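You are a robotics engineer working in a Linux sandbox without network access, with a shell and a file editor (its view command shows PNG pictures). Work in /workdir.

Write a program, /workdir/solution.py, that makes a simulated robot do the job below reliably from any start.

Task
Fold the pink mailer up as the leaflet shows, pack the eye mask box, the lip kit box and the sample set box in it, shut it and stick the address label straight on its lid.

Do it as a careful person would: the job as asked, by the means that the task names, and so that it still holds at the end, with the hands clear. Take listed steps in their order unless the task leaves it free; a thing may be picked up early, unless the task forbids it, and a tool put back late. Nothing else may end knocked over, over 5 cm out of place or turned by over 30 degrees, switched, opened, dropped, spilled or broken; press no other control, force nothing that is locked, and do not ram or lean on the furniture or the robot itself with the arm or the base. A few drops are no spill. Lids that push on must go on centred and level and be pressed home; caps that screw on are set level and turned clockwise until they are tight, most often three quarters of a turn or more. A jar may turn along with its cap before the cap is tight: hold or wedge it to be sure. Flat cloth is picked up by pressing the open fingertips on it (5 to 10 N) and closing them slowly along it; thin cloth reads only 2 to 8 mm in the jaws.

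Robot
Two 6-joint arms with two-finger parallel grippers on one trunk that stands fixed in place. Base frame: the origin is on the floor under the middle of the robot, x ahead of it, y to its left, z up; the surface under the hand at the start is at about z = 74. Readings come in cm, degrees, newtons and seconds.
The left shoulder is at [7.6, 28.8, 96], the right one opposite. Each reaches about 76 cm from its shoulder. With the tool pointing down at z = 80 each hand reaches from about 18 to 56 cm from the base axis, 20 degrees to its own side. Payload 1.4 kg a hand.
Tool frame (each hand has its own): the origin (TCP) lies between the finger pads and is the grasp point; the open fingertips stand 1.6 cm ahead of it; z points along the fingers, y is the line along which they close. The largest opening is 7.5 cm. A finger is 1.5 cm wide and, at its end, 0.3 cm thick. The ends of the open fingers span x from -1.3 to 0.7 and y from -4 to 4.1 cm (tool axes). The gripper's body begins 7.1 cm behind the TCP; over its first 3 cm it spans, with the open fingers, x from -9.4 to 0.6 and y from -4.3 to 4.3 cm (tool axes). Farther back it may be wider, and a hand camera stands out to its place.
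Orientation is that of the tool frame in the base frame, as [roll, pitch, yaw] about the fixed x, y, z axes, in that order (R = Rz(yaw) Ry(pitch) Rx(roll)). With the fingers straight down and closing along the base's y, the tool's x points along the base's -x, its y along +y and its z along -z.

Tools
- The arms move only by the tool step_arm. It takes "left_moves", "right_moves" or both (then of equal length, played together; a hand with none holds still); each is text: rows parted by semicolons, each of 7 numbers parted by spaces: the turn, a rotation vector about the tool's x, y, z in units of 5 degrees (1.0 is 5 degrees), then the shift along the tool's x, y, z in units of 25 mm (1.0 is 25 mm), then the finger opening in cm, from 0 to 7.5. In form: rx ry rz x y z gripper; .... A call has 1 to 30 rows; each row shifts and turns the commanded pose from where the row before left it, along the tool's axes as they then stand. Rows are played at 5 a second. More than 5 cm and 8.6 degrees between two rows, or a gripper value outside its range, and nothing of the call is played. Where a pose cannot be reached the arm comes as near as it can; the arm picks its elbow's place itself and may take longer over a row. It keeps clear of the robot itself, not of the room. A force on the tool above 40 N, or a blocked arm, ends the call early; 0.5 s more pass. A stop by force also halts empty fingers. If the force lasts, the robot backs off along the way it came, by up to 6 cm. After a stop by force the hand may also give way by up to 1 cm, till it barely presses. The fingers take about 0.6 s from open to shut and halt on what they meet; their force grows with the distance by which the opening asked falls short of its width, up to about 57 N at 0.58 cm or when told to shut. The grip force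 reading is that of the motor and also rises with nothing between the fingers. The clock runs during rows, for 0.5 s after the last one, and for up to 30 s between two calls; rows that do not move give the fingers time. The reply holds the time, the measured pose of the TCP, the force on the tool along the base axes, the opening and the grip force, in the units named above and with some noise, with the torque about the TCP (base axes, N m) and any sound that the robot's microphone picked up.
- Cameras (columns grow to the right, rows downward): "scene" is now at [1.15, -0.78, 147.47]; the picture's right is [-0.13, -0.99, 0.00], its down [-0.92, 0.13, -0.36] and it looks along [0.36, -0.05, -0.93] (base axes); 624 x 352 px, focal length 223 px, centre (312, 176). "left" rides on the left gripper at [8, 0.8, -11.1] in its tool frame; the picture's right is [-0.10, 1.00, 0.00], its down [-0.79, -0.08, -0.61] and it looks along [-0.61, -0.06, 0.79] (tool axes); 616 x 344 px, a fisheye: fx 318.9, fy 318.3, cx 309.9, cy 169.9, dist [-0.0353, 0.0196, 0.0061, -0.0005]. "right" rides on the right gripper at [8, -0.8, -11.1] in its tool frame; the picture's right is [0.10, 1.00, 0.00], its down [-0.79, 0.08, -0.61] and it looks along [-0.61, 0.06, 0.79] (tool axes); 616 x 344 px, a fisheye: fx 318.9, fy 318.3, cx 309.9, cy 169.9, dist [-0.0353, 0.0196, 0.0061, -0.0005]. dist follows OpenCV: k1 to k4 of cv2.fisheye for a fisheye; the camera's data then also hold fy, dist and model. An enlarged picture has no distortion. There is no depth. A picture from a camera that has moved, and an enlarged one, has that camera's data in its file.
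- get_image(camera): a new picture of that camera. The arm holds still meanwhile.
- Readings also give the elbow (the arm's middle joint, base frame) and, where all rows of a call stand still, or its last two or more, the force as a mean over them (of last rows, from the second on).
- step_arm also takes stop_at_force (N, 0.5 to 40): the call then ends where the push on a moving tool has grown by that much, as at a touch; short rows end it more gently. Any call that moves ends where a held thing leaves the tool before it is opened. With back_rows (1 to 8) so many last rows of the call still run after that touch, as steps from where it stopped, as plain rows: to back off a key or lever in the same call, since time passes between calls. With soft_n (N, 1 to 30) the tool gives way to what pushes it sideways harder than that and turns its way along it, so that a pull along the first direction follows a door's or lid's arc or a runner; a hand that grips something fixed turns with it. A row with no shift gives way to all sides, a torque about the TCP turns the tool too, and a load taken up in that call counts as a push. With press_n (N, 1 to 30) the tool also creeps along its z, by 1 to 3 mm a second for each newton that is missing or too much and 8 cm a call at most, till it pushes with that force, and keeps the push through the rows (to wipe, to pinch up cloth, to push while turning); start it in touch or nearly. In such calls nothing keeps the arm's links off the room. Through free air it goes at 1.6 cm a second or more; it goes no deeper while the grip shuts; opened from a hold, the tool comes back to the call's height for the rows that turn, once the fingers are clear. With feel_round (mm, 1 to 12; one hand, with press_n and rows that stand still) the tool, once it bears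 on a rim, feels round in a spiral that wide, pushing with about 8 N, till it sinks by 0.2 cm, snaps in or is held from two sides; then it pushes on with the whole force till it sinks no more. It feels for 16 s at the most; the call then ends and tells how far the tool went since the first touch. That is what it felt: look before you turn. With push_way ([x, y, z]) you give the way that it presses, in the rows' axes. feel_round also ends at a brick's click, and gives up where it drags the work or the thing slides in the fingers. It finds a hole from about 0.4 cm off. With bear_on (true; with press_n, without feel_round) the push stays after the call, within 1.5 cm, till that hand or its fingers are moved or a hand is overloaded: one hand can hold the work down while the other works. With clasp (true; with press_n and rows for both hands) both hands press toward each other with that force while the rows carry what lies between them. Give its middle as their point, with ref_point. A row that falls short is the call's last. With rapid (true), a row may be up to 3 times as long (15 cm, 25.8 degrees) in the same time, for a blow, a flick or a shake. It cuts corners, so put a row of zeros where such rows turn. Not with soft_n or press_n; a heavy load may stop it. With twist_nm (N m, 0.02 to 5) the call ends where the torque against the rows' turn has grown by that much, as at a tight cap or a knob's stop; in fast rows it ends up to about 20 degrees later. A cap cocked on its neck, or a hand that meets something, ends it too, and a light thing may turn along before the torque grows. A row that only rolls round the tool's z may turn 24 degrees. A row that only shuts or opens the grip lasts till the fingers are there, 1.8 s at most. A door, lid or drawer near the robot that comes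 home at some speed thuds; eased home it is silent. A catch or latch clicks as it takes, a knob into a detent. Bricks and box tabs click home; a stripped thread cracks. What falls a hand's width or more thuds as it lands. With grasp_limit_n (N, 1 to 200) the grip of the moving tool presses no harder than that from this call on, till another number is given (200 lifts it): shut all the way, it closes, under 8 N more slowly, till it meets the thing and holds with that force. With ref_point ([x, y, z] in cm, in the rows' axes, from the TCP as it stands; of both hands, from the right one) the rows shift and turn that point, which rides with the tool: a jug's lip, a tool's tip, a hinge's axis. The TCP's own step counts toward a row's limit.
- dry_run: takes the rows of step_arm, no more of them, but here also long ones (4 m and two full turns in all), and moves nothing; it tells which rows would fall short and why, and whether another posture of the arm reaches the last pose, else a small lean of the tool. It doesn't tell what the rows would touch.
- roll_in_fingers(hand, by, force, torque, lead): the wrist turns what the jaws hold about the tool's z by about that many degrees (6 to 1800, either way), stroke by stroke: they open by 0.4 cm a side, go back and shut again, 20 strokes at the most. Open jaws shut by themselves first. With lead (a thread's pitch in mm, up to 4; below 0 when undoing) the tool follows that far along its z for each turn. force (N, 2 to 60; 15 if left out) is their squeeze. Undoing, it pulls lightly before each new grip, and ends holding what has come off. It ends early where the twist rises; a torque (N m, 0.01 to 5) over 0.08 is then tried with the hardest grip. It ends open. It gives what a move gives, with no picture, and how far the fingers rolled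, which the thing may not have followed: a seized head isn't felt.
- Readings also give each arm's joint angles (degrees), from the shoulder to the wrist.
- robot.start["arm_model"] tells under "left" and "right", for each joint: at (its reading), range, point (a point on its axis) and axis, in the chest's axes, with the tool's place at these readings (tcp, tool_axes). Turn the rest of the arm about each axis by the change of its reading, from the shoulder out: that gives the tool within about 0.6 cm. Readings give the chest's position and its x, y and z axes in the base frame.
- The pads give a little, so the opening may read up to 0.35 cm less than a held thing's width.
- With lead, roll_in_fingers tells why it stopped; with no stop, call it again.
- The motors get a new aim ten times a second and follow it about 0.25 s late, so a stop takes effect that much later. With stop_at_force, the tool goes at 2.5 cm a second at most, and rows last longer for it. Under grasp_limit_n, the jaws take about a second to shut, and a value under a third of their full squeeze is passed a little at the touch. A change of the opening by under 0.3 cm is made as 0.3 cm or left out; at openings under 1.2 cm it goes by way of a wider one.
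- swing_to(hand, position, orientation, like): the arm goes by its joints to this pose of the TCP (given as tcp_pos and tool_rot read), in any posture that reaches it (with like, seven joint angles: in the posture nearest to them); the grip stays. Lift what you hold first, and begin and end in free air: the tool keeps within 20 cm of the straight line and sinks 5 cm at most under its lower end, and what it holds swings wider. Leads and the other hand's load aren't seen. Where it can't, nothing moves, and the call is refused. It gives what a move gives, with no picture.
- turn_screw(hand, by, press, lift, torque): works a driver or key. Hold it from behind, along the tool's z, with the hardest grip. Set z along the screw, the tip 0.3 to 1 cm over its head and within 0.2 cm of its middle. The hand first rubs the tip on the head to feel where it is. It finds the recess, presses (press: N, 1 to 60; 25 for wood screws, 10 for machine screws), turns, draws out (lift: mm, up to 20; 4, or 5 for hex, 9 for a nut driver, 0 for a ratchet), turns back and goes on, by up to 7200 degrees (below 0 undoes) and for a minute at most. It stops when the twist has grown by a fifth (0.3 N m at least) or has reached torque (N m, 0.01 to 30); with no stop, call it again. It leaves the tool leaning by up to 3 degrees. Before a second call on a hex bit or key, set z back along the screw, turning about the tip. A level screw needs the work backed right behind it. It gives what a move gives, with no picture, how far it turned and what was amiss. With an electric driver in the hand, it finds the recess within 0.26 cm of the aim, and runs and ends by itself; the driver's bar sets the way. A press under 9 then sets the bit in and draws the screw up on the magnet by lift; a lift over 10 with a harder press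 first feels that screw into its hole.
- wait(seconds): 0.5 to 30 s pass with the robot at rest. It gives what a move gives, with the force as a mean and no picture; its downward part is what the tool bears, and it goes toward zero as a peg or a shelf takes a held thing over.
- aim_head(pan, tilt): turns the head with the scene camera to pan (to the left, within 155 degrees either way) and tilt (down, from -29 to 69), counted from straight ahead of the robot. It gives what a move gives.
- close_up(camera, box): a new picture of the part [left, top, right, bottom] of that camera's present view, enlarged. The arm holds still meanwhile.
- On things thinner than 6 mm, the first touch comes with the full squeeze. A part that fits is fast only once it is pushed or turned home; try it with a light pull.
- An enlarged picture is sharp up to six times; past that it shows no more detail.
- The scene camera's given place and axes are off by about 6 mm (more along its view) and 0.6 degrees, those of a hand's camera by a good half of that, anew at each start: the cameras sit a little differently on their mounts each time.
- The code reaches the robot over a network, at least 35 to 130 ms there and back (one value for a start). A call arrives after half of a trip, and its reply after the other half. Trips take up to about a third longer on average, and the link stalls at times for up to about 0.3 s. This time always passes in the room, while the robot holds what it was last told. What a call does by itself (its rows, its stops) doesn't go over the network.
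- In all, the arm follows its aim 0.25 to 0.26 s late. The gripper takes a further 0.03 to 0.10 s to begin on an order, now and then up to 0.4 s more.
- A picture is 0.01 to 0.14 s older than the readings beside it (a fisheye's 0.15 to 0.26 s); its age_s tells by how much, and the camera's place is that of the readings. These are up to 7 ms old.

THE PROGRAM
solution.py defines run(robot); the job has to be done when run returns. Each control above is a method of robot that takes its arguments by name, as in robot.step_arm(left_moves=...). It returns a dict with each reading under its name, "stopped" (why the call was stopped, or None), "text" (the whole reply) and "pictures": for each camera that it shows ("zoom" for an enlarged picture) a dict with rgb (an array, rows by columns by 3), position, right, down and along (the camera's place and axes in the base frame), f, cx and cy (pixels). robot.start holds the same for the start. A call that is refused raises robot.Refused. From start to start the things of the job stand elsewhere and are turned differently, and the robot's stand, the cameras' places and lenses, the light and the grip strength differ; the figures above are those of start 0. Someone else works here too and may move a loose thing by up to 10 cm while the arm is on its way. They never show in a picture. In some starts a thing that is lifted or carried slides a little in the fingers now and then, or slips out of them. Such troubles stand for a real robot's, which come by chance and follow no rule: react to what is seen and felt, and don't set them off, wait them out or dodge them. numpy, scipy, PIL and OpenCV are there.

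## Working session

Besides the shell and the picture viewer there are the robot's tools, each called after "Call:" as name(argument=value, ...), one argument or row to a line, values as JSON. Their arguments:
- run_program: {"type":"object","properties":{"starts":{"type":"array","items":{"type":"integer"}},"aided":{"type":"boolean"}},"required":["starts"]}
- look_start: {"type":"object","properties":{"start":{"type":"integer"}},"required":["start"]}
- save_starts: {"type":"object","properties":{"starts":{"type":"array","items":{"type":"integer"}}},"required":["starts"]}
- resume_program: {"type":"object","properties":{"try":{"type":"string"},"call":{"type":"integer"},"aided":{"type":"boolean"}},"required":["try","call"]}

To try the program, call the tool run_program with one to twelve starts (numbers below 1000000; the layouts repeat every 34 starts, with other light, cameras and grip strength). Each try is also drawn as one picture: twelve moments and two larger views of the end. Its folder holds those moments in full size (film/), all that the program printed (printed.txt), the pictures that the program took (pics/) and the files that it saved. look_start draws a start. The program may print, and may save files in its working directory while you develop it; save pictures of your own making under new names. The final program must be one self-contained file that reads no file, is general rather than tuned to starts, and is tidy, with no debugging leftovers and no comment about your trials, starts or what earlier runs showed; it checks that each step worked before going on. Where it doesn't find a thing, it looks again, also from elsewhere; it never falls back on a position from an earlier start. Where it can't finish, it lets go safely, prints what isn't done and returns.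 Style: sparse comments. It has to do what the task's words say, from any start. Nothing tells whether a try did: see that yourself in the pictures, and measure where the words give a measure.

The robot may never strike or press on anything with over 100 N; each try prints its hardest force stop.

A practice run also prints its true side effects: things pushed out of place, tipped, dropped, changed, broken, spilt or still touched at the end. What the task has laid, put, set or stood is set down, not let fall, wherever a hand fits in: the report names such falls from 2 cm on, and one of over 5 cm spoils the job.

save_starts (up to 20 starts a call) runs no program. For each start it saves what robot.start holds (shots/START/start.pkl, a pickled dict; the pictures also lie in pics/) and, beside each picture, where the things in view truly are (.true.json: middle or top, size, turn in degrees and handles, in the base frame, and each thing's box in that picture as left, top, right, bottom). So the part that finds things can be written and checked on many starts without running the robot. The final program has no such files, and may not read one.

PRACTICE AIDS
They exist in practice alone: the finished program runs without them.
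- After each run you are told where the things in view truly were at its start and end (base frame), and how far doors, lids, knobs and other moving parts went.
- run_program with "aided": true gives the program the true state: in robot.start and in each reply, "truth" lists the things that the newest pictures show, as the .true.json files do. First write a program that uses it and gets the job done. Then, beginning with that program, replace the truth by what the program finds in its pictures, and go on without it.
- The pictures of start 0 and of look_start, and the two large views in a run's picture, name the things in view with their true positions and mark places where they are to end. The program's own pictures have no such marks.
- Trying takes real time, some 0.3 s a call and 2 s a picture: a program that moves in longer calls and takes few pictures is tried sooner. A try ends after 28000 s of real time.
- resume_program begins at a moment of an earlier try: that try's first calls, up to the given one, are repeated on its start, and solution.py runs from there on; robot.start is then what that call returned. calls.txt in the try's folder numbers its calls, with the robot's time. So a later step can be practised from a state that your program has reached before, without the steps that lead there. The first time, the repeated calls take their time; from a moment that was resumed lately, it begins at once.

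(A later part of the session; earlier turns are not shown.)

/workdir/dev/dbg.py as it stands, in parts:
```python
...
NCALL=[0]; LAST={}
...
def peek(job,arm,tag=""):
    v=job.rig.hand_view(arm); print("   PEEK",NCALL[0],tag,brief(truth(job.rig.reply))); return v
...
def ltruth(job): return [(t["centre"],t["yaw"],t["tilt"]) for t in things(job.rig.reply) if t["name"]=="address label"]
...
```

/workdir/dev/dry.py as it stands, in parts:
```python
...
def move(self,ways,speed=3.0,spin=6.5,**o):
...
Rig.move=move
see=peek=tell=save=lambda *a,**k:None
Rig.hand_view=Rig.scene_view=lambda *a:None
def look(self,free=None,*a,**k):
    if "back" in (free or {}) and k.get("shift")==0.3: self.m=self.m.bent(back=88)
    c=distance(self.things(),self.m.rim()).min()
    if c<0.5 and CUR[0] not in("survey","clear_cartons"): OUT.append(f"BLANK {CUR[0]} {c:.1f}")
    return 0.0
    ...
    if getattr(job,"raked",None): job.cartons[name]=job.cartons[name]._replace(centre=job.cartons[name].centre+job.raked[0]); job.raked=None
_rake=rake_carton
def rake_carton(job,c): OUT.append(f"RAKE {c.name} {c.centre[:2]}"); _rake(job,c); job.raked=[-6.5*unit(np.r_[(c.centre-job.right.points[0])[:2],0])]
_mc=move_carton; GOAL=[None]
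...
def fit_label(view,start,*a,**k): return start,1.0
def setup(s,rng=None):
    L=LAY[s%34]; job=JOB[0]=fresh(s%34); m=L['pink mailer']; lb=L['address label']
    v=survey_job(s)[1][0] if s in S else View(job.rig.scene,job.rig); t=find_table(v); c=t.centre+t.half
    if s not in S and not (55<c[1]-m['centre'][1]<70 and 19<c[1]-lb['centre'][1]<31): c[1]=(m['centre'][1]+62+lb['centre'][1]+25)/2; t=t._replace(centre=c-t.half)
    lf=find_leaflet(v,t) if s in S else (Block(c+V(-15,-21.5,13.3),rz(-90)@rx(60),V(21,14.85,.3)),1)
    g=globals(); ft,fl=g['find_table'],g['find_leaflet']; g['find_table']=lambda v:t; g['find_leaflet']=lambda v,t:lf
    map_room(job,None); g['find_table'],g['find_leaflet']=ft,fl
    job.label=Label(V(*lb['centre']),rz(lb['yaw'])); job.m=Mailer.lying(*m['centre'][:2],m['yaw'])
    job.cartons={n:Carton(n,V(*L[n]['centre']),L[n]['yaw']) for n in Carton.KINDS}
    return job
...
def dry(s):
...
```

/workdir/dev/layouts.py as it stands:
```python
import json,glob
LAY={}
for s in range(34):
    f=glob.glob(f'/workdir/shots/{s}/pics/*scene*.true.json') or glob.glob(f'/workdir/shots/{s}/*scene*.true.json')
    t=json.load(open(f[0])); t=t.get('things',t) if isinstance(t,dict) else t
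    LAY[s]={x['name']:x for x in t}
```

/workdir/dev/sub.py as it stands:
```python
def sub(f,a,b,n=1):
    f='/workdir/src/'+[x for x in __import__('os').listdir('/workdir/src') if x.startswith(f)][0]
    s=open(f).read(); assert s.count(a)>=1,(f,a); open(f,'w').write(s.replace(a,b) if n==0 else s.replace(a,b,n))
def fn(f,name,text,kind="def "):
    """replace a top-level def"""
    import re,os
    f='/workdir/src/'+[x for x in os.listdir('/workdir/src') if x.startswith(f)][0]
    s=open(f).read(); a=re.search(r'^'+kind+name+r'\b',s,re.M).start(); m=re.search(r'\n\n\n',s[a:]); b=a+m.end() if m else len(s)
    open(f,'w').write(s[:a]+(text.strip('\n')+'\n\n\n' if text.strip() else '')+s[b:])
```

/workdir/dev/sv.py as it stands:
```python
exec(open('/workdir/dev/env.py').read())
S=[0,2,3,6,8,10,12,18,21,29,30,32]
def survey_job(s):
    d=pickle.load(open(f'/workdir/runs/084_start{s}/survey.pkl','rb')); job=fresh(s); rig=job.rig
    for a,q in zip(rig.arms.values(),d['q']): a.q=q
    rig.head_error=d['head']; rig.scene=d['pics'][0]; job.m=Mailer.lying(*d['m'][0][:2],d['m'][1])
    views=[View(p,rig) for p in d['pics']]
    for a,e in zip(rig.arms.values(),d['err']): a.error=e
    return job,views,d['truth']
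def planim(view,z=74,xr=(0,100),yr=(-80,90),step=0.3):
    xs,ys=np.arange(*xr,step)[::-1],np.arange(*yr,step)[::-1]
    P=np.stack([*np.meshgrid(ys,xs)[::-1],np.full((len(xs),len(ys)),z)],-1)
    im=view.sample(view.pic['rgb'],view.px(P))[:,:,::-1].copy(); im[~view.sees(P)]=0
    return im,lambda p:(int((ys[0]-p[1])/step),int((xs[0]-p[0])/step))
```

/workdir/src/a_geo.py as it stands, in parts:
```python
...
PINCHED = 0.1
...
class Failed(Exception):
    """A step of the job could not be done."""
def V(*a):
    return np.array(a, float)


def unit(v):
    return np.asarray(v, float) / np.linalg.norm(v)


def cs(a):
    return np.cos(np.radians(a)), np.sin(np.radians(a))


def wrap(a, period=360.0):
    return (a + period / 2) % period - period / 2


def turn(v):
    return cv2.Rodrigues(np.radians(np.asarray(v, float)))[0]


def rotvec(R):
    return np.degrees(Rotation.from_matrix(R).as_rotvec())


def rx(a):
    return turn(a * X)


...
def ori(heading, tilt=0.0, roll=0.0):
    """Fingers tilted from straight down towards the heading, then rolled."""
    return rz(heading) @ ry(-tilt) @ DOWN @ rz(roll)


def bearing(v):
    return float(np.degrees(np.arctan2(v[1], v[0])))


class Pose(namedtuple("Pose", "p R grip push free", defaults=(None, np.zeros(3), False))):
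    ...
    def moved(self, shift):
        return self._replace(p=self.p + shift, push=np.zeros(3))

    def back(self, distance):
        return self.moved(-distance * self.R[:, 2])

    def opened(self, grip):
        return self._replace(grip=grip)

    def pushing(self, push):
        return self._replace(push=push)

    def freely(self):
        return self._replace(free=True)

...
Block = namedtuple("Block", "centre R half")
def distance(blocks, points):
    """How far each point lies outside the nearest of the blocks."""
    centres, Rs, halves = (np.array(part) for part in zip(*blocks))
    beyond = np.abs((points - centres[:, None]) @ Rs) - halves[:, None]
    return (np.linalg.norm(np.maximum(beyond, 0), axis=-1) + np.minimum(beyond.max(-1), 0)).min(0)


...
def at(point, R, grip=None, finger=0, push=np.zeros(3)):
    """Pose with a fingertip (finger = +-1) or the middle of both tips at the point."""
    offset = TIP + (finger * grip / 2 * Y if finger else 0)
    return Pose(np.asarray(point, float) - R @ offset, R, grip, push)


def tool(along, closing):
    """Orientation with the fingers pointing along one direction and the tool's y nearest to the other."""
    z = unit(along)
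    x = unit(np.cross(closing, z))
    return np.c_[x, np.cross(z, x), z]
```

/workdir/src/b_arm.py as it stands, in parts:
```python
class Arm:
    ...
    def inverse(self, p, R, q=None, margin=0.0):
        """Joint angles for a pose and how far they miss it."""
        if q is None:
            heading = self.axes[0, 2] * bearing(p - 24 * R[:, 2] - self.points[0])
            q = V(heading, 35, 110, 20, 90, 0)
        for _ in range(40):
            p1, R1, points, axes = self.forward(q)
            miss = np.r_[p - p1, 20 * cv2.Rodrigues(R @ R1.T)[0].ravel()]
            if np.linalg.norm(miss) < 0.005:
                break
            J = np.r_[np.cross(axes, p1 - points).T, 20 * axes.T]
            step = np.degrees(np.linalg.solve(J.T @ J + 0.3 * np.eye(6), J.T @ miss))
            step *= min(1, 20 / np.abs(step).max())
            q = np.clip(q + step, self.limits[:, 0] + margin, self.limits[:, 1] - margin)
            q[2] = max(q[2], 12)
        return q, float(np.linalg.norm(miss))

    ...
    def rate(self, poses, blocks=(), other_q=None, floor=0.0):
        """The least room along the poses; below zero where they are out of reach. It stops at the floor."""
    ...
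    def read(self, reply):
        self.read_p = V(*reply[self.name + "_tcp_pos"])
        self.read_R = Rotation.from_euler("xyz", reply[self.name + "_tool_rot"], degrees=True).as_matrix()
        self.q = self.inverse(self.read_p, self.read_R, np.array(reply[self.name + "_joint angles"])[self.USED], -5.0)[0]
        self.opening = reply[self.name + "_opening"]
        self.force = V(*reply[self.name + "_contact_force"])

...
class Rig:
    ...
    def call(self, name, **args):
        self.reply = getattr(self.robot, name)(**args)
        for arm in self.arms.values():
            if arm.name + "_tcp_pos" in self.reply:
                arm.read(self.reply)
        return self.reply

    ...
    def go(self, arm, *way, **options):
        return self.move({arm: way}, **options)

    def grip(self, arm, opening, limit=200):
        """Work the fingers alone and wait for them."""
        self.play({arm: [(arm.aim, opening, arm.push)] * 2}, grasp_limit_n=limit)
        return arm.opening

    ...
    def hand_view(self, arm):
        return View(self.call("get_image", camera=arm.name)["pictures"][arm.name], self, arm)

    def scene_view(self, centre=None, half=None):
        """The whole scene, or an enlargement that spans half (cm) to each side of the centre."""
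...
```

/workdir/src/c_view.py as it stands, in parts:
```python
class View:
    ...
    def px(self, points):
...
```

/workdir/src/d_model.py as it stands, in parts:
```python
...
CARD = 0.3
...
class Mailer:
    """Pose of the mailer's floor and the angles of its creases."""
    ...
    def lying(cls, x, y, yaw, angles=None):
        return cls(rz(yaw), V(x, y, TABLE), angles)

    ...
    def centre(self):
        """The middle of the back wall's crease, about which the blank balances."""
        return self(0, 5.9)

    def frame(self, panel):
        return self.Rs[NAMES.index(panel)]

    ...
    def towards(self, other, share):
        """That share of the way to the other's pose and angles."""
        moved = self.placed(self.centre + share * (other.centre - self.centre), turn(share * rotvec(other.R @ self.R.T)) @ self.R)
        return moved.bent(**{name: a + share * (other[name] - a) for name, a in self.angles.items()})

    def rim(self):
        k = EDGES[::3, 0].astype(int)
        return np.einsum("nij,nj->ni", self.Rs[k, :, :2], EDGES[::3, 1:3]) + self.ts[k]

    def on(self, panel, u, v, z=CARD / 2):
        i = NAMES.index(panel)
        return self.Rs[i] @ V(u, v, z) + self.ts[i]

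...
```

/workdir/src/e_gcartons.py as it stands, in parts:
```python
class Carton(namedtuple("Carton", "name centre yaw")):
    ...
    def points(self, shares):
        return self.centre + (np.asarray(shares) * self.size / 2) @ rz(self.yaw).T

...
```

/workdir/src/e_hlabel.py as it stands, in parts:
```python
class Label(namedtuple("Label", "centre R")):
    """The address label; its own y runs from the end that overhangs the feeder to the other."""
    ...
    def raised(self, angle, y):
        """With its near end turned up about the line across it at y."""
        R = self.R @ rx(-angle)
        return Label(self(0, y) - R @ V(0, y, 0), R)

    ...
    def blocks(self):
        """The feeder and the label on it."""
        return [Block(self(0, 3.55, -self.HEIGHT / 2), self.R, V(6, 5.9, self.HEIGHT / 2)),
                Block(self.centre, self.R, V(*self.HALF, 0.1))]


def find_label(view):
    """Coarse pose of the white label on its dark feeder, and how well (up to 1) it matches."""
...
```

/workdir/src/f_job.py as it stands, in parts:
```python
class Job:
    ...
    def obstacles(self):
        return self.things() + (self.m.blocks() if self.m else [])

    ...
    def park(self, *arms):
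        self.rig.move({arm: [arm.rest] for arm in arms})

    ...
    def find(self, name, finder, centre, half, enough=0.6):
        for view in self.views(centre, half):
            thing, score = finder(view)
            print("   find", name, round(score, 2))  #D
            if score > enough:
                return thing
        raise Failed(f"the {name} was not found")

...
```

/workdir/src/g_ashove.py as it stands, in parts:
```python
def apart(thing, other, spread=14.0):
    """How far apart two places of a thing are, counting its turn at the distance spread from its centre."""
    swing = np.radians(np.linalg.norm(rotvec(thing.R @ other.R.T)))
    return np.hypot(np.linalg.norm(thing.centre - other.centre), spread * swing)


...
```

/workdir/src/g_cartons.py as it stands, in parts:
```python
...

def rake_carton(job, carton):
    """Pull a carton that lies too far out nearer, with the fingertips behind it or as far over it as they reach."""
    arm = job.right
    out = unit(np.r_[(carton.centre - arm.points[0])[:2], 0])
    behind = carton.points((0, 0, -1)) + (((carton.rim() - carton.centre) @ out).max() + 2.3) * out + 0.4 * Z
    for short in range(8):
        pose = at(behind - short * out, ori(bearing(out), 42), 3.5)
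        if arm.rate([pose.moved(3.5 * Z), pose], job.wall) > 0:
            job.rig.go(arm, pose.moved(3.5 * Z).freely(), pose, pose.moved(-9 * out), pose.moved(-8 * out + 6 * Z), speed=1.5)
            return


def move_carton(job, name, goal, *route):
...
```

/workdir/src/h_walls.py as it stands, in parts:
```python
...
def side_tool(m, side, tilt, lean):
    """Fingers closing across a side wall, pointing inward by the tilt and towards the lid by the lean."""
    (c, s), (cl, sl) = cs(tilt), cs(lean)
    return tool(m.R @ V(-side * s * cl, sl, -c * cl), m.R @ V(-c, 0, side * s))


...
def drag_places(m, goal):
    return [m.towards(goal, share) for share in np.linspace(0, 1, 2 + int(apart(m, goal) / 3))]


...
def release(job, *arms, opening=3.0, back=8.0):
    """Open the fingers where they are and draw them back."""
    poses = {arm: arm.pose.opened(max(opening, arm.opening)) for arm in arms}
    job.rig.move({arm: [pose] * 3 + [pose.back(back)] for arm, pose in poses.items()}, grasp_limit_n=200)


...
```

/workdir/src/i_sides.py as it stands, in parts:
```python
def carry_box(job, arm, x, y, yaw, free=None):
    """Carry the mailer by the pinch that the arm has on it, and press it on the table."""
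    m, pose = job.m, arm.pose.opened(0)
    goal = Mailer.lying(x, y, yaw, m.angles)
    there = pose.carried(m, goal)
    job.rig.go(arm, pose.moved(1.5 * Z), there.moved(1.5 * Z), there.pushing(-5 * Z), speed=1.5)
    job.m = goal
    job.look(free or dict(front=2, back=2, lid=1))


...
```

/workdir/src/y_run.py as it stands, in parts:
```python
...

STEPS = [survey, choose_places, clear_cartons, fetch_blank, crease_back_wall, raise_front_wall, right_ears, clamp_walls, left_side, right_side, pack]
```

```bash
cd /workdir && cat > src/j_lid.py <<'E'
WING_PINCH = {1: (5.0, 2.6, 12), -1: (6.8, 3.6, 30)}
DOUBLE = 0.42


def lid_pose(m, side, height, depth, lean, grip, off=0.0):
    """Fingers in the lid's plane, coming from that side and leaning towards its crease."""
    R, (c, s) = m.frame("lid"), cs(lean)
    point = m.on("lid", side * (8.18 - depth), 12.19 + height, CARD / 2 + off)
    return at(point, tool(R @ V(-side * c, -s, 0), side * R[:, 2]), grip)


def wing_pinch(m, side, grip=0):
    return lid_pose(m, side, *WING_PINCH[side], grip, 0.35)


def tuck_pose(m, lid, tuck, grip=None):
    """The left hand astride the tuck flap's crease, one fingertip on the lid and one on the flap."""
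    m, (c, s) = m.bent(lid=lid, tuck=tuck), cs(20)
    a, b = m.on("lid", -3, 19.64, 0), m.on("tuck", -3, 27.64, 0)
    R = tool(c * np.cross(m.R[:, 0], unit(b - a)) + s * m.R[:, 0], a - b)
    return at(a, R, grip or np.linalg.norm(b - a), 1)


def hold_lid(job):
    rig, arm = job.rig, job.right
    for _ in range(3):
        wide = lid_pose(job.m, 1, 7, 2.6, 30, 5, -0.3)
        rig.go(arm, wide.back(11).freely(), wide.back(7))
        if job.look(dict(back=1, lid=3, wingL=4, wingR=6, tuck=2)) > 2.5:
            continue
        rig.go(arm, lid_pose(job.m, 1, 7, 2.6, 30, 5, -0.3), lid_pose(job.m, 1, 7, 2.6, 30, 2.5))
        if rig.grip(arm, 0) > PINCHED:
            return
        release(job, arm, opening=5, back=11)
    raise Failed("the lid was missed")


def fold_wing(job, side):
    """Push a wing of the lid right round with one finger and pinch it flat, while the other hand holds the lid."""
    rig, arm, name = job.rig, job.arm(side), "wing" + "LR"[side > 0]
    for _ in range(3):
        m = job.m
        pinch = wing_pinch(m, side, 1.8)

        def tip(angle, grip=7.5, radius=3.6):
            point = m.bent(**{name: angle}).on(name, side * (8.18 + radius), 12.69 + WING_PINCH[side][0], -0.3)
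            return at(point, pinch.R, grip, side)

        rig.go(arm, tip(-40).back(6).freely(), tip(-40))
        rig.go(arm, *map(tip, range(-20, 141, 20)), tip(155, 7.5, 4.0), tip(160, 2.4, 3.8), pinch, speed=1.5)
        rig.grip(arm, 0, 30)
        print("   wing", side, arm.opening)  #D
        peek(job, arm, "pinched")  #D
        if arm.opening > DOUBLE:
            job.m = m.bent(**{name: 170})
            return
        release(job, arm, opening=4, back=10)
        job.m = m.bent(**{name: 50})
        job.look({"lid": 3, name: 30})
    raise Failed("a wing of the lid could not be folded")


def fold_wings(job):
    """Crease both wings; ends with the right one pinched against the lid."""
    job.park(job.right)
    hold_lid(job)
    if apart(job.m, Mailer.lying(39.3, 3.5, -91)) > 1.5:
        carry_box(job, job.right, 39.3, 3.5, -91, dict(lid=3), 0)
    fold_wing(job, -1)
    release(job, job.right, opening=4, back=10)
    fold_wing(job, 1)
    job.rig.call("wait", seconds=2)
    release(job, job.left, opening=4, back=9)
    job.m = job.m.bent(wingL=103)


def tuck_in(job):
    """Lower the lid by its wing while the left hand keeps the tuck flap folded, and press it shut."""
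    rig, left, right, first = job.rig, job.left, job.right, job.m
    m = Mailer.lying(42, 5, -78, first.angles)
    rig.go(right, *[wing_pinch(first.towards(m, t), 1).moved(0.8 * Z) for t in (0, 0.5, 1)],
           *[wing_pinch(m.bent(lid=a), 1) for a in (0, 10, 20, 30, 40, 52)], speed=1.5, spin=5)
    job.m = m.bent(lid=48)
    job.look(dict(lid=5, tuck=2, wingL=8), half=24)
    lid = job.m["lid"] + 2
    m, (along, behind, _) = job.m.bent(lid=lid), job.m.R.T
    astride, hold = tuck_pose(m, lid, 118), right.goal.pushing(-behind - 2 * Z)

    def tip(angle, force=2.4, grip=7.5):
        bent = m.bent(tuck=angle)
        return at(bent.on("tuck", -3, 23.64 + np.interp(angle, (50, 114), (4.8, 4.0)), -0.1),
                  turn(along * np.interp(angle, (0, 90), (-25, 0))) @ astride.R, grip, -1, force * bent.frame("tuck")[:, 2])

    rig.go(left, tip(-30, 0).back(5).freely(), tip(-30, 0))
    rig.go(left, tip(-10, 0), *map(tip, range(0, 46, 15)), speed=1)
    rig.move({left: [*map(tip, range(60, 106, 15)), tip(114, 2.4, astride.grip + 0.6)], right: [hold]}, speed=1)
    rig.go(left, astride.pushing(1.5 * behind), speed=1)
    job.m = m.bent(tuck=112)
    peek(job, left, "astride")  #D
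    job.look(dict(lid=5, tuck=6), half=24)  #D
    hinge = m.on("lid", 0, 12.19)
    for angle in (56, 61, 66):
        lowered = hold.carried(Block(hinge, np.eye(3), None), Block(hinge, turn(along * (angle - lid)), None))
        rig.move({left: [tuck_pose(m, angle, 118).pushing(1.5 * behind)], right: [lowered]}, speed=0.7, together=True)
        peek(job, left, angle)  #D
    rig.grip(right, 1.8)
    rig.go(right, right.goal.back(9))
    rig.go(left, *[tuck_pose(m, 68, 114, 7.5)] * 2, speed=0.7)
    peek(job, left, "open")  #D
    top = [at(m.bent(lid=angle).on("lid", -3, 19.64, 0), astride.R, 7.5, 1) for angle in (76, 82, 88)]
    rig.go(left, *top, top[-1].pushing(-8 * Z), speed=0.7)
    see(job, "pressed", (0, 0, 6), 22)  #D
    rig.go(left, top[-1].moved(7 * Z))
    job.m = m.bent(lid=90, tuck=92, wingL=95, wingR=95)
    job.park(left, right)
    job.look(dict(lid=8), shift=2, spin=6, half=24)
    if job.m["lid"] < 84:
        raise Failed("the lid did not stay shut")


E
cat > src/k_label.py <<'E'
def label_pose(label, lean, sense):
    """A pinch of the label's near end; the sense tells which finger is uppermost."""
    c, s = cs(lean)
    return at(label(0, -3.55), tool(label.R @ V(s, c, 0), sense * label.R[:, 2]), 0)


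def peel_way(label, slope, lean, sense):
    """Poses that bring one finger under the label's end, turn that up to the slope, pinch it and peel it off."""
    held = label.raised(slope, -2.2)
    pinch, wide = label_pose(held, lean, sense), np.interp(slope, (40, 70), (4, 6.5))

    def under(share, grip, gap=0.0):
        edge = label.raised(share * slope, -2.2)(0, -4.75)
        return at(edge + held.R @ V(0, 1.25, -gap), pinch.R, grip, -sense)

    near = under(0, wide, 0.9)
    return [near.back(5).moved(3 * Z), near.back(2.5), near, under(0, wide), under(0.5, wide), under(0.9, 2), pinch,
            *[pinch.moved(label.R @ V(0, 0.15 * up, up)) for up in (2, 5, 9)]]


def label_place(m):
    return Label(m(2.0, 0.1, 6.55), m.R)


def lay_way(goal, pinch, held):
    """Poses that lay the held label on its place, far end first."""
    def hand(chord, slope):
        R = goal.R @ rx(-slope)
        return pinch.carried(held, Label(goal.raised(chord, 4.75)(0, 0.004 * abs(slope - chord) - 3.55) + R @ V(0, 3.55, 0), R))

    hover = hand(38, 38).moved(2 * Z)
    return [hover.moved(4 * Z), hover, hand(42, 38), hand(32, 38), hand(22, 38), hand(13, 36), hand(7, 35)]


def plan_label(job):
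    """The pinch (slope, lean, sense) and the place of the mailer that leave the left hand most room."""
    arm, label, fixtures = job.left, job.label, job.fixtures()
    places = [job.m] + [Mailer.lying(x, 0, yaw, job.m.angles) for yaw in (-70, -85, -100, -115, -130) for x in (42, 47)]
    places = [m for m in places if m is job.m or distance(fixtures, m.rim()).min() > 3]

    def room(way, blocks):
        least = arm.rate(way, blocks, floor=0.2)
        return min(least, 2.0) if least > 0.2 else -np.inf

    def peeling(slope, lean, sense):
        return room(peel_way(label, slope, lean, sense), job.obstacles()) - abs(slope - 40) / 25

    def laying(m, lean, sense):
        way = lay_way(label_place(m), label_pose(label, lean, sense), label)
        way = [way[0], way[-1], way[-1].moved(-2.5 * m.R[:, 1])]
        return room(way, fixtures + m.blocks("lid")) - (m is not job.m) * (0.4 + apart(m, job.m) / 30)

    best = (-np.inf,)
    for lean, sense in [(sense * lean, sense) for lean in (0, 12, -12, 24, -24, 36, 48, 60, 70) for sense in (1, -1)]:
        score, slope = max((peeling(slope, lean, sense), slope) for slope in (15, 28, 40, 50, 60, 68))
        score -= (lean / 60) ** 2
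        if score + 2 > best[0]:
            more, k = max((laying(m, lean, sense), k) for k, m in enumerate(places))
            best = max(best, (score + more, (slope, lean, sense), k))
    if best[0] == -np.inf:
        raise Failed("the label is out of reach")
    print("   plan", round(best[0], 1), best[1], places[best[2]].t[:2], round(places[best[2]].yaw))  #D
    return best[1], places[best[2]]


def shift_box(job, goal):
    """Slide the shut mailer to the goal between the fingertips of both hands."""
    def tip(m, side, off=0.0, force=0.0):
        return at(m(side * (9.5 + off), 0, 3.2), side_tool(m, side, 38, 10), 0, push=-side * force * m.R[:, 0])

    rig, sides = job.rig, {job.left: -1, job.right: 1}
    rig.move({arm: [tip(job.m, k, 3).moved(7 * Z).freely(), tip(job.m, k, 2), tip(job.m, k, 0, 3)] for arm, k in sides.items()}, speed=2)
    rig.move({arm: [tip(m, k, 0, 3) for m in drag_places(job.m, goal)] for arm, k in sides.items()}, speed=1.5, together=True)
    job.m = goal
    rig.move({arm: [tip(goal, k, 2), tip(goal, k, 3).moved(7 * Z), arm.rest] for arm, k in sides.items()})
    job.look(shift=2, spin=6, half=24)


def take_label(job):
    """Peel the label off its feeder: the left hand's pinch and where the label lies in it."""
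    rig, arm = job.rig, job.left
    for _ in range(4):
        job.label = job.find("address label", find_label, job.label.centre, 30)
        grasp, place = plan_label(job)
        if place is not job.m:
            shift_box(job, place)
        planned = label = job.label
        for k in range(2):
            pose = peel_way(label, *grasp)[k]
            rig.go(arm, *[pose.freely()][k:], pose, pose)
            view = rig.hand_view(arm)
            label, share = fit_label(view, label, 0.5)
            lseen(job, view, label, share)  #D
            if share < 0.4:
                break
        if share >= 0.4 and apart(label, planned, 8) < 3:
            way = peel_way(label, *grasp)
            rig.go(arm, *way[1:6], speed=0.8)
            peek(job, arm, "under")  #D
            rig.go(arm, *[way[6]] * 5, grasp_limit_n=20)
            pinch, held = arm.pose.opened(0), label.raised(grasp[0], -2.2)
            rig.go(arm, *way[7:], speed=1)
            carried = label_in_hand(job, pinch, held)
            if carried:
                return carried
            rig.grip(arm, 4)
        rig.go(arm, arm.goal.back(3).moved(4 * Z), arm.rest)
    raise Failed("the label could not be taken")


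def label_in_hand(job, pinch, held):
    """The left hand's pose and the label as the scene camera shows it there, or None. Its free end droops a little."""
    now = job.left.pose.opened(0)
    Q = now.R @ pinch.R.T
    expected = Label(now.p + Q @ (held.centre - pinch.p), Q @ held.R).raised(4, -3.5)
    view = job.rig.scene_view(expected.centre, 16)
    label, share = fit_label(view, expected)
    lseen(job, view, label, share, expected)  #D
    return (now, label.raised(-4, -3.5)) if share > 0.25 else None


def stick_label(job):
    rig, left, right = job.rig, job.left, job.right
    carried = take_label(job)
    job.look(half=24)
    goal = label_place(job.m)
    above, hover = lay_way(goal, *carried)[:2]
    rig.go(left, above.freely(), above, speed=2)
    for _ in range(2):
        rig.go(left, *[lay_way(goal, *carried)[1]] * 2, speed=1)
        carried = label_in_hand(job, *carried)
        if not carried:
            raise Failed("the label has left the fingers")
    rig.go(left, *lay_way(goal, *carried)[1:], speed=0.7)

    def dab(y):
        pose = at(goal(0.8, y), ori(job.m.yaw + 155, 25), 0)
        return [pose.moved(1.2 * Z), *[pose.pushing(-7 * Z)] * 2, pose.moved(1.2 * Z)]

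    over, press = dab(1)[:2]
    rig.go(right, over.moved(5 * Z + 3 * goal.R[:, 0]).freely(), over, press, speed=1.5)
    see(job, "laid", (0, 0, 7), 16)  #D
    rig.grip(left, 1.2)
    rig.go(left, left.goal.moved(-2.5 * goal.R[:, 1]), speed=0.6)
    rig.go(left, left.goal.moved(5 * Z - goal.R[:, 1]), left.rest)
    rig.go(right, over, *[pose for y in (2.1, 3.2, 4.2, 0, -1.1, -2.2, -3.2, -4.2) for pose in dab(y)], over.moved(6 * Z), right.rest)
    job.look(dict(lid=4), half=24)
    goal = label_place(job.m)
    view = rig.scene_view(goal.centre, 16)
    label, share = fit_label(view, goal)
    lseen(job, view, label, share, goal)  #D
    if share < 0.5 or abs(wrap(bearing(label.R[:, 0]) - job.m.yaw)) > 8:
        raise Failed("the label does not lie straight on the lid")


E
cat >> dev/dbg.py <<'E'
def dlabel(v,l,c=(0,255,0),im=None):
    if im is None: im=np.ascontiguousarray(v.pic["rgb"][:,:,::-1]).copy()
    cv2.polylines(im,[np.round(v.px(np.array([l(a*3.5,b*4.75) for a,b in ((1,1),(1,-1),(-1,-1),(-1,1))]))*8).astype(np.int32)],True,c,1,cv2.LINE_AA,3); return im
def lseen(job,v,l,share,exp=None):
    print("   LABEL",NCALL[0],l.centre,round(bearing(l.R[:,0]),1),"share",round(share,2),*(["off",(l.centre-exp.centre)@exp.R,rotvec(exp.R.T@l.R)[2].round(1)] if exp else []),ltruth(job))
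    if v: cv2.imwrite(f"fit{NCALL[0]:03d}.jpg",dlabel(v,l))
E
python - <<'E'
exec(open('/workdir/dev/sub.py').read())
sub('b_','q[2] = max(q[2], 12)','q[2] = max(q[2], 22)')
fn('g_cartons','rake_carton','''
def rake_carton(job, carton):
    """Drag a carton that cannot be grasped towards the middle of the arm's reach, with the fingertips behind or on it."""
    arm, out = job.right, unit((carton.centre - V(42, -32, 0)) * (1, 1, 0))
    behind = carton.points((0, 0, -1)) + (((carton.rim() - carton.centre) @ out).max() + 2.3) * out + 0.4 * Z
    for short, tilt in [(short, tilt) for short in range(9) for tilt in (42, 16, -12)]:
        pose = at(behind - short * out, ori(bearing(behind - arm.points[0]), tilt), 3.5)
        way = [pose.moved(3.5 * Z), pose, pose.moved(-9 * out), pose.moved(-8 * out + 6 * Z)]
        if arm.rate(way, job.wall) > 0.5:
            job.rig.go(arm, way[0].freely(), *way[1:], speed=1.5)
            return
''')
sub('i_','def carry_box(job, arm, x, y, yaw, free=None):','def carry_box(job, arm, x, y, yaw, free=None, press=5):')
sub('i_','there.pushing(-5 * Z)','there.pushing(-press * Z)')
sub('y_','right_side, pack]','right_side, pack, fold_wings, tuck_in, stick_label]')
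s=open('/workdir/dev/dry.py').read()
s=s.replace("job.raked=[-6.5*unit(np.r_[(c.centre-job.right.points[0])[:2],0])]","job.raked=[-6.5*unit((c.centre-V(42,-32,0))*(1,1,0))]")
s=s.replace("def setup(","def find_label(view): return JOB[0].label,1.0\ndef setup(")
open('/workdir/dev/dry.py','w').write(s)
E
cat > dev/t.py <<'E'
exec(open('/workdir/dev/dry.py').read().split('if __name__')[0])
for s in map(int,sys.argv[1:]):
    job=setup(s); job.cartons={}
    A=dict(front=90,back=90,lid=90,tuck=92,wingL=95,wingR=95,outerL=90,outerR=90,topL=85,topR=85,innerL=95,innerR=95,earBL=90,earBR=90,earFL=90,earFR=90)
    job.m=Mailer.lying(44.6,4.4,-86,A); t0=time.time()
    print(s,job.label.centre[:2],round(bearing(job.label.R[:,0])),end="")
    try: plan_label(job)
    except Failed as e: print("  FAILED")
E
(python dev/t.py $(seq 0 16) > /tmp/a.txt & python dev/t.py $(seq 17 33) > /tmp/b.txt; wait; cat /tmp/a.txt /tmp/b.txt)
```

```text
0 [21.4 38.8] -83   plan 0.5 (60, 24, -1) [44.6  4.4] -86
1 [38.1 45.4] -112   plan 3.3 (40, 12, -1) [47.  0.] -100
2 [47.1 41.1] -82   plan 4.0 (40, 0, 1) [44.6  4.4] -86
3 [29.7 32.4] -87   plan 2.9 (60, -12, 1) [44.6  4.4] -86
4 [39.3 32.5] -111   plan 3.5 (50, -12, 1) [44.6  4.4] -86
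5 [30.9 36.2] -103   plan 3.3 (40, 12, -1) [47.  0.] -100
6 [30.5 43. ] -116   plan 3.3 (40, 12, -1) [47.  0.] -100
7 [39.5 49.3] -55   plan 4.0 (40, 0, 1) [44.6  4.4] -86
8 [37.2 43.9] -91   plan 3.6 (50, -12, 1) [44.6  4.4] -86
9 [43.5 49.9] -95   plan 3.3 (40, 12, -1) [47.  0.] -100
10 [34.7 56.2] -57   plan 4.0 (40, 0, 1) [44.6  4.4] -86
11 [25.1 46.1] -114   plan 3.3 (40, 12, -1) [47.  0.] -100
12 [23.9 45.1] -78   plan 3.3 (40, 12, -1) [47.  0.] -100
13 [40.5 35.6] -91   plan 3.6 (50, 0, 1) [44.6  4.4] -86
14 [45.2 46.8] -76   plan 4.0 (40, 0, 1) [44.6  4.4] -86
15 [33.4 37.5] -75   plan 3.6 (50, -12, 1) [44.6  4.4] -86
16 [33.3 36.9] -114   plan 3.3 (40, 12, -1) [47.  0.] -100
17 [39.7 45.8] -56   plan 4.0 (40, 0, 1) [44.6  4.4] -86
18 [29.2 32.2] -53   plan 3.8 (40, -12, 1) [44.6  4.4] -86
19 [39.  46.6] -83   plan 4.0 (40, 0, 1) [44.6  4.4] -86
20 [47.1 39.1] -87   plan 4.0 (40, 0, 1) [44.6  4.4] -86
21 [47.4 30.6] -76   plan 4.0 (40, 0, 1) [44.6  4.4] -86
22 [40.7 33. ] -60   plan 4.0 (40, 0, 1) [44.6  4.4] -86
23 [29.6 33.4] -54   plan 4.0 (40, -12, 1) [44.6  4.4] -86
24 [34.2 49.8] -67   plan 3.6 (50, 0, 1) [44.6  4.4] -86
25 [31.8 45.8] -105   plan 3.3 (40, 12, -1) [47.  0.] -100
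26 [35.  40.5] -58   plan 4.0 (40, -12, 1) [44.6  4.4] -86
27 [37.4 50.2] -101   plan 3.3 (40, 12, -1) [47.  0.] -100
28 [27.3 39.9] -120   plan 3.3 (40, 12, -1) [47.  0.] -100
29 [28.1 56.1] -119   plan 3.3 (40, 0, -1) [47.  0.] -115
30 [48.7 35.8] -64   plan 4.0 (40, 0, 1) [44.6  4.4] -86
31 [28.3 40.9] -98   plan 3.3 (40, 12, -1) [47.  0.] -100
32 [31.6 38.2] -90   plan 3.2 (60, 0, 1) [44.6  4.4] -86
33 [29.3 39.5] -58   plan 3.6 (50, -12, 1) [44.6  4.4] -86
```

```bash
cd /workdir && sed -i 's/see=peek=tell=save=lambda/see=peek=tell=save=lseen=lambda/' dev/dry.py && sed -i 's/    if "back" in (free or {}) and k.get("shift")==0.3/    if "back" in (free or {}) and k.get("shift")==0.3/' dev/dry.py && (python dev/dry.py $(seq 0 16) > /tmp/a.txt 2>&1 & python dev/dry.py $(seq 17 33) > /tmp/b.txt 2>&1; wait; cat /tmp/a.txt /tmp/b.txt | cut -c1-420 | sed 's/| shove[^|]*//g')
```

```text
== 0 sim 418s cpu 27s | places [ 0. -3.] -12 | scooped 0
     ROOM push_ear:219 l 0.6; GAP roll_side:49 0.7; GAP roll_side:51 0.7; GAP roll_side:49 0.3; GAP roll_side:51 0.3; HIT pack:115 r mailer -1.7; HIT pack:115 r mailer -1.8; FAILED tuck_in Failed('the right hand cannot reach [ 45. -11.  83.]') tuck_in:107 go:302 move:17
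== 1 sim 416s cpu 29s | places [0. 0.] -4 | scooped -15
     ROOM push_ear:219 l 0.6; GAP roll_side:49 0.2; GAP roll_side:51 0.2; GAP roll_side:49 0.4; GAP roll_side:51 0.4; HIT pack:115 r mailer -1.7; HIT pack:115 r mailer -0.3; FAILED tuck_in Failed('the right hand cannot reach [ 45. -11.  83.]') tuck_in:107 go:302 move:17
== 2 sim 435s cpu 31s | places [0. 0.] -4 | scooped 0
     RAKE sample set box [ 66.7 -17.3]; ROOM push_ear:219 l 0.6; GAP roll_side:49 0.2; GAP roll_side:51 0.2; GAP roll_side:49 0.4; GAP roll_side:51 0.4; HIT pack:115 r mailer -0.5; HIT pack:115 r mailer -0.3; HIT fold_wings:65 r mailer -1.7; FAILED tuck_in Failed('the right hand cannot reach [ 45. -11.  83.]') tuck_in:107 go:302 move:17
== 3 sim 478s cpu 29s | places [ 0. -3.] -12 | scooped 8
     ROOM push_ear:219 l 0.6; GAP roll_side:49 0.7; GAP roll_side:51 0.7; GAP roll_side:49 0.3; GAP roll_side:51 0.3; HIT pack:115 r mailer -1.7; HIT fold_wing:49 l leaflet 0.1; FAILED tuck_in Failed('the right hand cannot reach [ 45. -11.  83.]') tuck_in:107 go:302 move:17
== 4 sim 432s cpu 27s | places [-1. -1.] -16 | scooped 0
     ROOM push_ear:219 r 0.5; ROOM push_ear:219 l 0.6; GAP roll_side:49 0.3; GAP roll_side:51 0.3; HIT pack:115 r mailer -1.7; HIT pack:115 r mailer -1.8; FAILED tuck_in Failed('the right hand cannot reach [ 45. -11.  83.]') tuck_in:107 go:302 move:17
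== 5 sim 426s cpu 26s | places [ 0. -7.] -16 | scooped 0
     ROOM push_ear:219 l 0.6; GAP roll_side:49 0.3; GAP roll_side:51 0.3; HIT pack:115 r mailer -1.7; HIT pack:115 r mailer -0.3; HIT fold_wings:65 r mailer -1.7; HIT fold_wing:49 l leaflet -1.4; HIT fold_wing:50 l leaflet -0.6; FAILED tuck_in Failed('the right hand cannot reach [ 45. -11.  83.]') tuck_in:107 go:302 move:17
== 6 sim 430s cpu 27s | places [ 0. -5.] -14 | scooped 0
     ROOM push_ear:219 l 0.6; GAP roll_side:49 0.9; GAP roll_side:51 0.9; GAP roll_side:49 0.3; GAP roll_side:51 0.3; HIT pack:115 r mailer -1.7; HIT pack:115 r mailer -1.8; HIT fold_wing:49 l leaflet -0.1; FAILED tuck_in Failed('the right hand cannot reach [ 45. -11.  83.]') tuck_in:107 go:302 move:17
== 7 sim 425s cpu 31s | places [0. 0.] -4 | scooped 0
     ROOM push_ear:219 l 0.6; GAP roll_side:49 0.2; GAP roll_side:51 0.2; GAP roll_side:49 0.4; GAP roll_side:51 0.4; HIT pack:115 r mailer -0.5; HIT pack:115 r mailer -1.7; FAILED tuck_in Failed('the right hand cannot reach [ 45. -11.  83.]') tuck_in:107 go:302 move:17
== 8 sim 457s cpu 30s | places [0. 0.] -4 | scooped -8
     ROOM push_ear:219 l 0.6; GAP roll_side:49 0.2; GAP roll_side:51 0.2; GAP roll_side:49 0.3; GAP roll_side:51 0.3; HIT pack:115 r mailer -1.6; HIT pack:115 r mailer -1.7; FAILED tuck_in Failed('the right hand cannot reach [ 45. -11.  83.]') tuck_in:107 go:302 move:17
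== 9 sim 422s cpu 24s | places [0. 0.] -4 | scooped -15
     ROOM push_ear:219 l 0.6; GAP roll_side:49 0.2; GAP roll_side:51 0.2; GAP roll_side:49 0.3; GAP roll_side:51 0.4; HIT pack:115 r mailer -1.7; HIT fold_wings:65 r mailer -1.7; FAILED tuck_in Failed('the right hand cannot reach [ 45. -11.  83.]') tuck_in:107 go:302 move:17
== 10 sim 429s cpu 28s | places [0. 0.] -4 | scooped 0
     ROOM push_ear:219 l 0.6; GAP roll_side:49 0.2; GAP roll_side:51 0.2; GAP roll_side:49 0.4; GAP roll_side:51 0.4; HIT pack:115 r mailer -0.5; HIT pack:115 r mailer -1.8; FAILED tuck_in Failed('the right hand cannot reach [ 45. -11.  83.]') tuck_in:107 go:302 move:17
== 11 sim 427s cpu 33s | places [0. 0.] -8 | scooped 0
     ROOM push_ear:219 l 0.6; GAP roll_side:49 0.4; GAP roll_side:51 0.4; HIT pack:115 r mailer -1.7; HIT pack:115 r mailer -0.3; HIT fold_wings:65 r mailer -1.7; HIT fold_wing:49 l leaflet 0.5; FAILED tuck_in Failed('the right hand cannot reach [ 45. -11.  83.]') tuck_in:107 go:302 move:17
== 12 sim 429s cpu 28s | places [0. 0.] -6 | scooped 0
     ROOM push_ear:219 l 0.6; GAP roll_side:49 0.3; GAP roll_side:51 0.3; HIT pack:115 r mailer -1.7; HIT fold_wing:49 l leaflet -2.1; HIT fold_wing:50 l leaflet -2.0; FAILED tuck_in Failed('the right hand cannot reach [ 45. -11.  83.]') tuck_in:107 go:302 move:17
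== 13 sim 428s cpu 27s | places [0. 0.] -10 | scooped 0
     ROOM push_ear:219 l 0.6; GAP roll_side:49 0.5; GAP roll_side:51 0.5; GAP roll_side:49 0.3; GAP roll_side:51 0.3; HIT pack:115 r mailer -1.7; HIT pack:115 r mailer -0.3; HIT fold_wings:65 r mailer -1.7; FAILED tuck_in Failed('the right hand cannot reach [ 45. -11.  83.]') tuck_in:107 go:302 move:17
== 14 sim 415s cpu 26s | places [0. 0.] -4 | scooped 0
     ROOM push_ear:219 l 0.6; GAP roll_side:49 0.2; GAP roll_side:51 0.2; GAP roll_side:49 0.3; GAP roll_side:51 0.3; HIT pack:115 r mailer -1.7; HIT pack:115 r mailer -0.3; FAILED tuck_in Failed('the right hand cannot reach [ 45. -11.  83.]') tuck_in:107 go:302 move:17
== 15 sim 430s cpu 31s | places [0. 0.] -6 | scooped 0
     ROOM push_ear:219 l 0.6; GAP roll_side:49 0.3; GAP roll_side:51 0.3; HIT pack:115 r mailer -1.7; HIT pack:115 r mailer -0.3; FAILED tuck_in Failed('the right hand cannot reach [ 45. -11.  83.]') tuck_in:107 go:302 move:17
== 16 sim 427s cpu 25s | places [0. 0.] -10 | scooped 0
     ROOM push_ear:219 l 0.6; GAP roll_side:49 0.5; GAP roll_side:51 0.5; GAP roll_side:49 0.3; GAP roll_side:51 0.3; HIT pack:115 r mailer -1.7; HIT pack:115 r mailer -1.8; FAILED tuck_in Failed('the right hand cannot reach [ 45. -11.  83.]') tuck_in:107 go:302 move:17
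== 17 sim 452s cpu 31s | places [0. 0.] -4 | scooped 0
     RAKE lip kit box [ 61.9 -13.1]; ROOM push_ear:219 l 0.6; GAP roll_side:49 0.2; GAP roll_side:51 0.2; GAP roll_side:49 0.3; GAP roll_side:51 0.3; HIT pack:115 r mailer -0.5; HIT pack:115 r mailer -0.3; HIT fold_wings:65 r mailer -1.7; FAILED tuck_in Failed('the right hand cannot reach [ 45. -11.  83.]') tuck_in:107 go:302 move:17
== 18 sim 420s cpu 25s | places [-1. -2.] -16 | scooped 0
     ROOM push_ear:219 r 0.5; ROOM push_ear:219 l 0.6; GAP roll_side:49 0.3; GAP roll_side:51 0.3; HIT pack:115 r mailer -0.5; HIT pack:115 r mailer -1.8; HIT fold_wings:65 r mailer -1.7; HIT fold_wing:49 l leaflet 0.4; FAILED tuck_in Failed('the right hand cannot reach [ 45. -11.  83.]') tuck_in:107 go:302 move:17
== 19 sim 415s cpu 27s | places [0. 0.] -4 | scooped -8
     ROOM push_ear:219 l 0.6; GAP roll_side:49 0.2; GAP roll_side:51 0.2; GAP roll_side:49 0.3; GAP roll_side:51 0.3; HIT pack:115 r mailer -0.5; HIT pack:115 r mailer -1.8; HIT fold_wings:65 r mailer -1.7; FAILED tuck_in Failed('the right hand cannot reach [ 45. -11.  83.]') tuck_in:107 go:302 move:17
== 20 sim 410s cpu 26s | places [0. 0.] -6 | scooped 0
     ROOM push_ear:219 l 0.6; GAP roll_side:49 0.3; GAP roll_side:51 0.3; GAP roll_side:49 0.4; GAP roll_side:51 0.4; HIT pack:115 r mailer -0.5; HIT pack:115 r mailer -1.8; HIT fold_wings:65 r mailer -1.7; FAILED tuck_in Failed('the right hand cannot reach [ 45. -11.  83.]') tuck_in:107 go:302 move:17
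== 21 sim 434s cpu 25s | places [ 0. -1.] -14 | scooped 0
     ROOM push_ear:219 l 0.6; GAP roll_side:49 0.9; GAP roll_side:51 0.9; GAP roll_side:49 0.4; GAP roll_side:51 0.4; HIT pack:115 r mailer -1.7; HIT fold_wings:65 r mailer -1.7; FAILED tuck_in Failed('the right hand cannot reach [ 45. -11.  83.]') tuck_in:107 go:302 move:17
== 22 sim 419s cpu 26s | places [ 0. -2.] -12 | scooped 0
     ROOM push_ear:219 l 0.6; GAP roll_side:49 0.7; GAP roll_side:51 0.7; GAP roll_side:49 0.4; GAP roll_side:51 0.4; HIT pack:115 r mailer 0.2; HIT pack:115 r mailer -1.7; HIT fold_wings:65 r mailer -1.7; FAILED tuck_in Failed('the right hand cannot reach [ 45. -11.  83.]') tuck_in:107 go:302 move:17
== 23 sim 417s cpu 26s | places [0. 0.] -8 | scooped -8
     ROOM push_ear:219 l 0.6; GAP roll_side:49 0.4; GAP roll_side:51 0.4; HIT pack:115 r mailer -1.7; HIT pack:115 r mailer -1.8; HIT fold_wings:65 r mailer -1.7; FAILED tuck_in Failed('the right hand cannot reach [ 45. -11.  83.]') tuck_in:107 go:302 move:17
== 24 sim 409s cpu 29s | places [0. 0.] -4 | scooped 0
     ROOM push_ear:219 l 0.6; GAP roll_side:49 0.2; GAP roll_side:51 0.2; GAP roll_side:49 0.3; GAP roll_side:51 0.3; HIT pack:115 r mailer -0.5; HIT pack:115 r mailer -1.7; FAILED tuck_in Failed('the right hand cannot reach [ 45. -11.  83.]') tuck_in:107 go:302 move:17
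== 25 sim 425s cpu 29s | places [0. 0.] -4 | scooped 0
     ROOM push_ear:219 l 0.6; GAP roll_side:49 0.2; GAP roll_side:51 0.2; GAP roll_side:49 0.3; GAP roll_side:51 0.3; HIT pack:115 r mailer -1.7; HIT pack:115 r mailer -0.3; FAILED tuck_in Failed('the right hand cannot reach [ 45. -11.  83.]') tuck_in:107 go:302 move:17
== 26 sim 418s cpu 26s | places [ 0. -1.] -10 | scooped 0
     ROOM push_ear:219 l 0.6; GAP roll_side:49 0.5; GAP roll_side:51 0.5; GAP roll_side:49 0.3; GAP roll_side:51 0.3; HIT pack:115 r mailer -0.5; HIT pack:115 r mailer -1.7; HIT fold_wings:65 r mailer -1.7; FAILED tuck_in Failed('the right hand cannot reach [ 45. -11.  83.]') tuck_in:107 go:302 move:17
== 27 sim 426s cpu 33s | places [0. 0.] -4 | scooped 0
     ROOM move_carton:79 r 0.2; ROOM push_ear:219 l 0.6; GAP roll_side:49 0.2; GAP roll_side:51 0.2; GAP roll_side:49 0.4; GAP roll_side:51 0.4; HIT pack:115 r mailer -0.5; HIT pack:115 r mailer -0.3; HIT fold_wings:65 r mailer -1.7; FAILED tuck_in Failed('the right hand cannot reach [ 45. -11.  83.]') tuck_in:107 go:302 move:17
== 28 sim 450s cpu 27s | places [ 0. -4.] -12 | scooped 0
     RAKE eye mask box [ 25.1 -34.1]; ROOM push_ear:219 l 0.6; GAP roll_side:49 0.7; GAP roll_side:51 0.7; GAP roll_side:49 0.3; GAP roll_side:51 0.3; HIT pack:115 r mailer 0.2; HIT pack:115 r mailer -1.7; HIT fold_wings:65 r mailer -1.7; HIT fold_wing:49 l leaflet -0.8; HIT fold_wing:50 l leaflet 0.1; FAILED tuck_in Failed('the right hand cannot reach [ 45. -11.  83.]') tuck_in:107 go:302 move:17
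== 29 sim 429s cpu 32s | places [0. 0.] -4 | scooped 0
     ROOM push_ear:219 l 0.6; GAP roll_side:49 0.2; GAP roll_side:51 0.2; GAP roll_side:49 0.3; GAP roll_side:51 0.3; HIT pack:115 r mailer -0.5; HIT pack:115 r mailer -1.8; HIT fold_wing:49 l leaflet -1.0; FAILED tuck_in Failed('the right hand cannot reach [ 45. -11.  83.]') tuck_in:107 go:302 move:17
== 30 sim 419s cpu 25s | places [0. 0.] -8 | scooped 0
     ROOM push_ear:219 l 0.6; GAP roll_side:49 0.4; GAP roll_side:51 0.4; HIT pack:115 r mailer -1.6; HIT fold_wings:65 r mailer -1.6; FAILED tuck_in Failed('the right hand cannot reach [ 45. -11.  83.]') tuck_in:107 go:302 move:17
== 31 sim 415s cpu 23s | places [ 0. -2.] -10 | scooped 0
     ROOM push_ear:219 l 0.6; GAP roll_side:49 0.5; GAP roll_side:51 0.5; GAP roll_side:49 0.4; GAP roll_side:51 0.4; HIT pack:115 r mailer -1.6; HIT pack:115 r mailer -0.3; HIT fold_wings:65 r mailer -1.6; FAILED tuck_in Failed('the right hand cannot reach [ 45. -11.  83.]') tuck_in:107 go:302 move:17
== 32 sim 443s cpu 26s | places [ 0. -3.] -12 | scooped 0
     HIT shove:49 l leaflet 0.5; ROOM push_ear:219 l 0.6; GAP roll_side:49 0.7; GAP roll_side:51 0.7; GAP roll_side:49 0.3; GAP roll_side:51 0.3; HIT pack:115 r mailer -1.7; HIT pack:115 r mailer -0.3; HIT fold_wings:65 r mailer -1.7; FAILED tuck_in Failed('the right hand cannot reach [ 45. -11.  83.]') tuck_in:107 go:302 move:17
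== 33 sim 412s cpu 25s | places [0. 0.] -6 | scooped 0
     ROOM push_ear:219 l 0.6; GAP roll_side:49 0.3; GAP roll_side:51 0.3; HIT pack:115 r mailer -0.5; HIT pack:115 r mailer -0.3; HIT fold_wings:65 r mailer -1.6; FAILED tuck_in Failed('the right hand cannot reach [ 45. -11.  83.]') tuck_in:107 go:302 move:17
```

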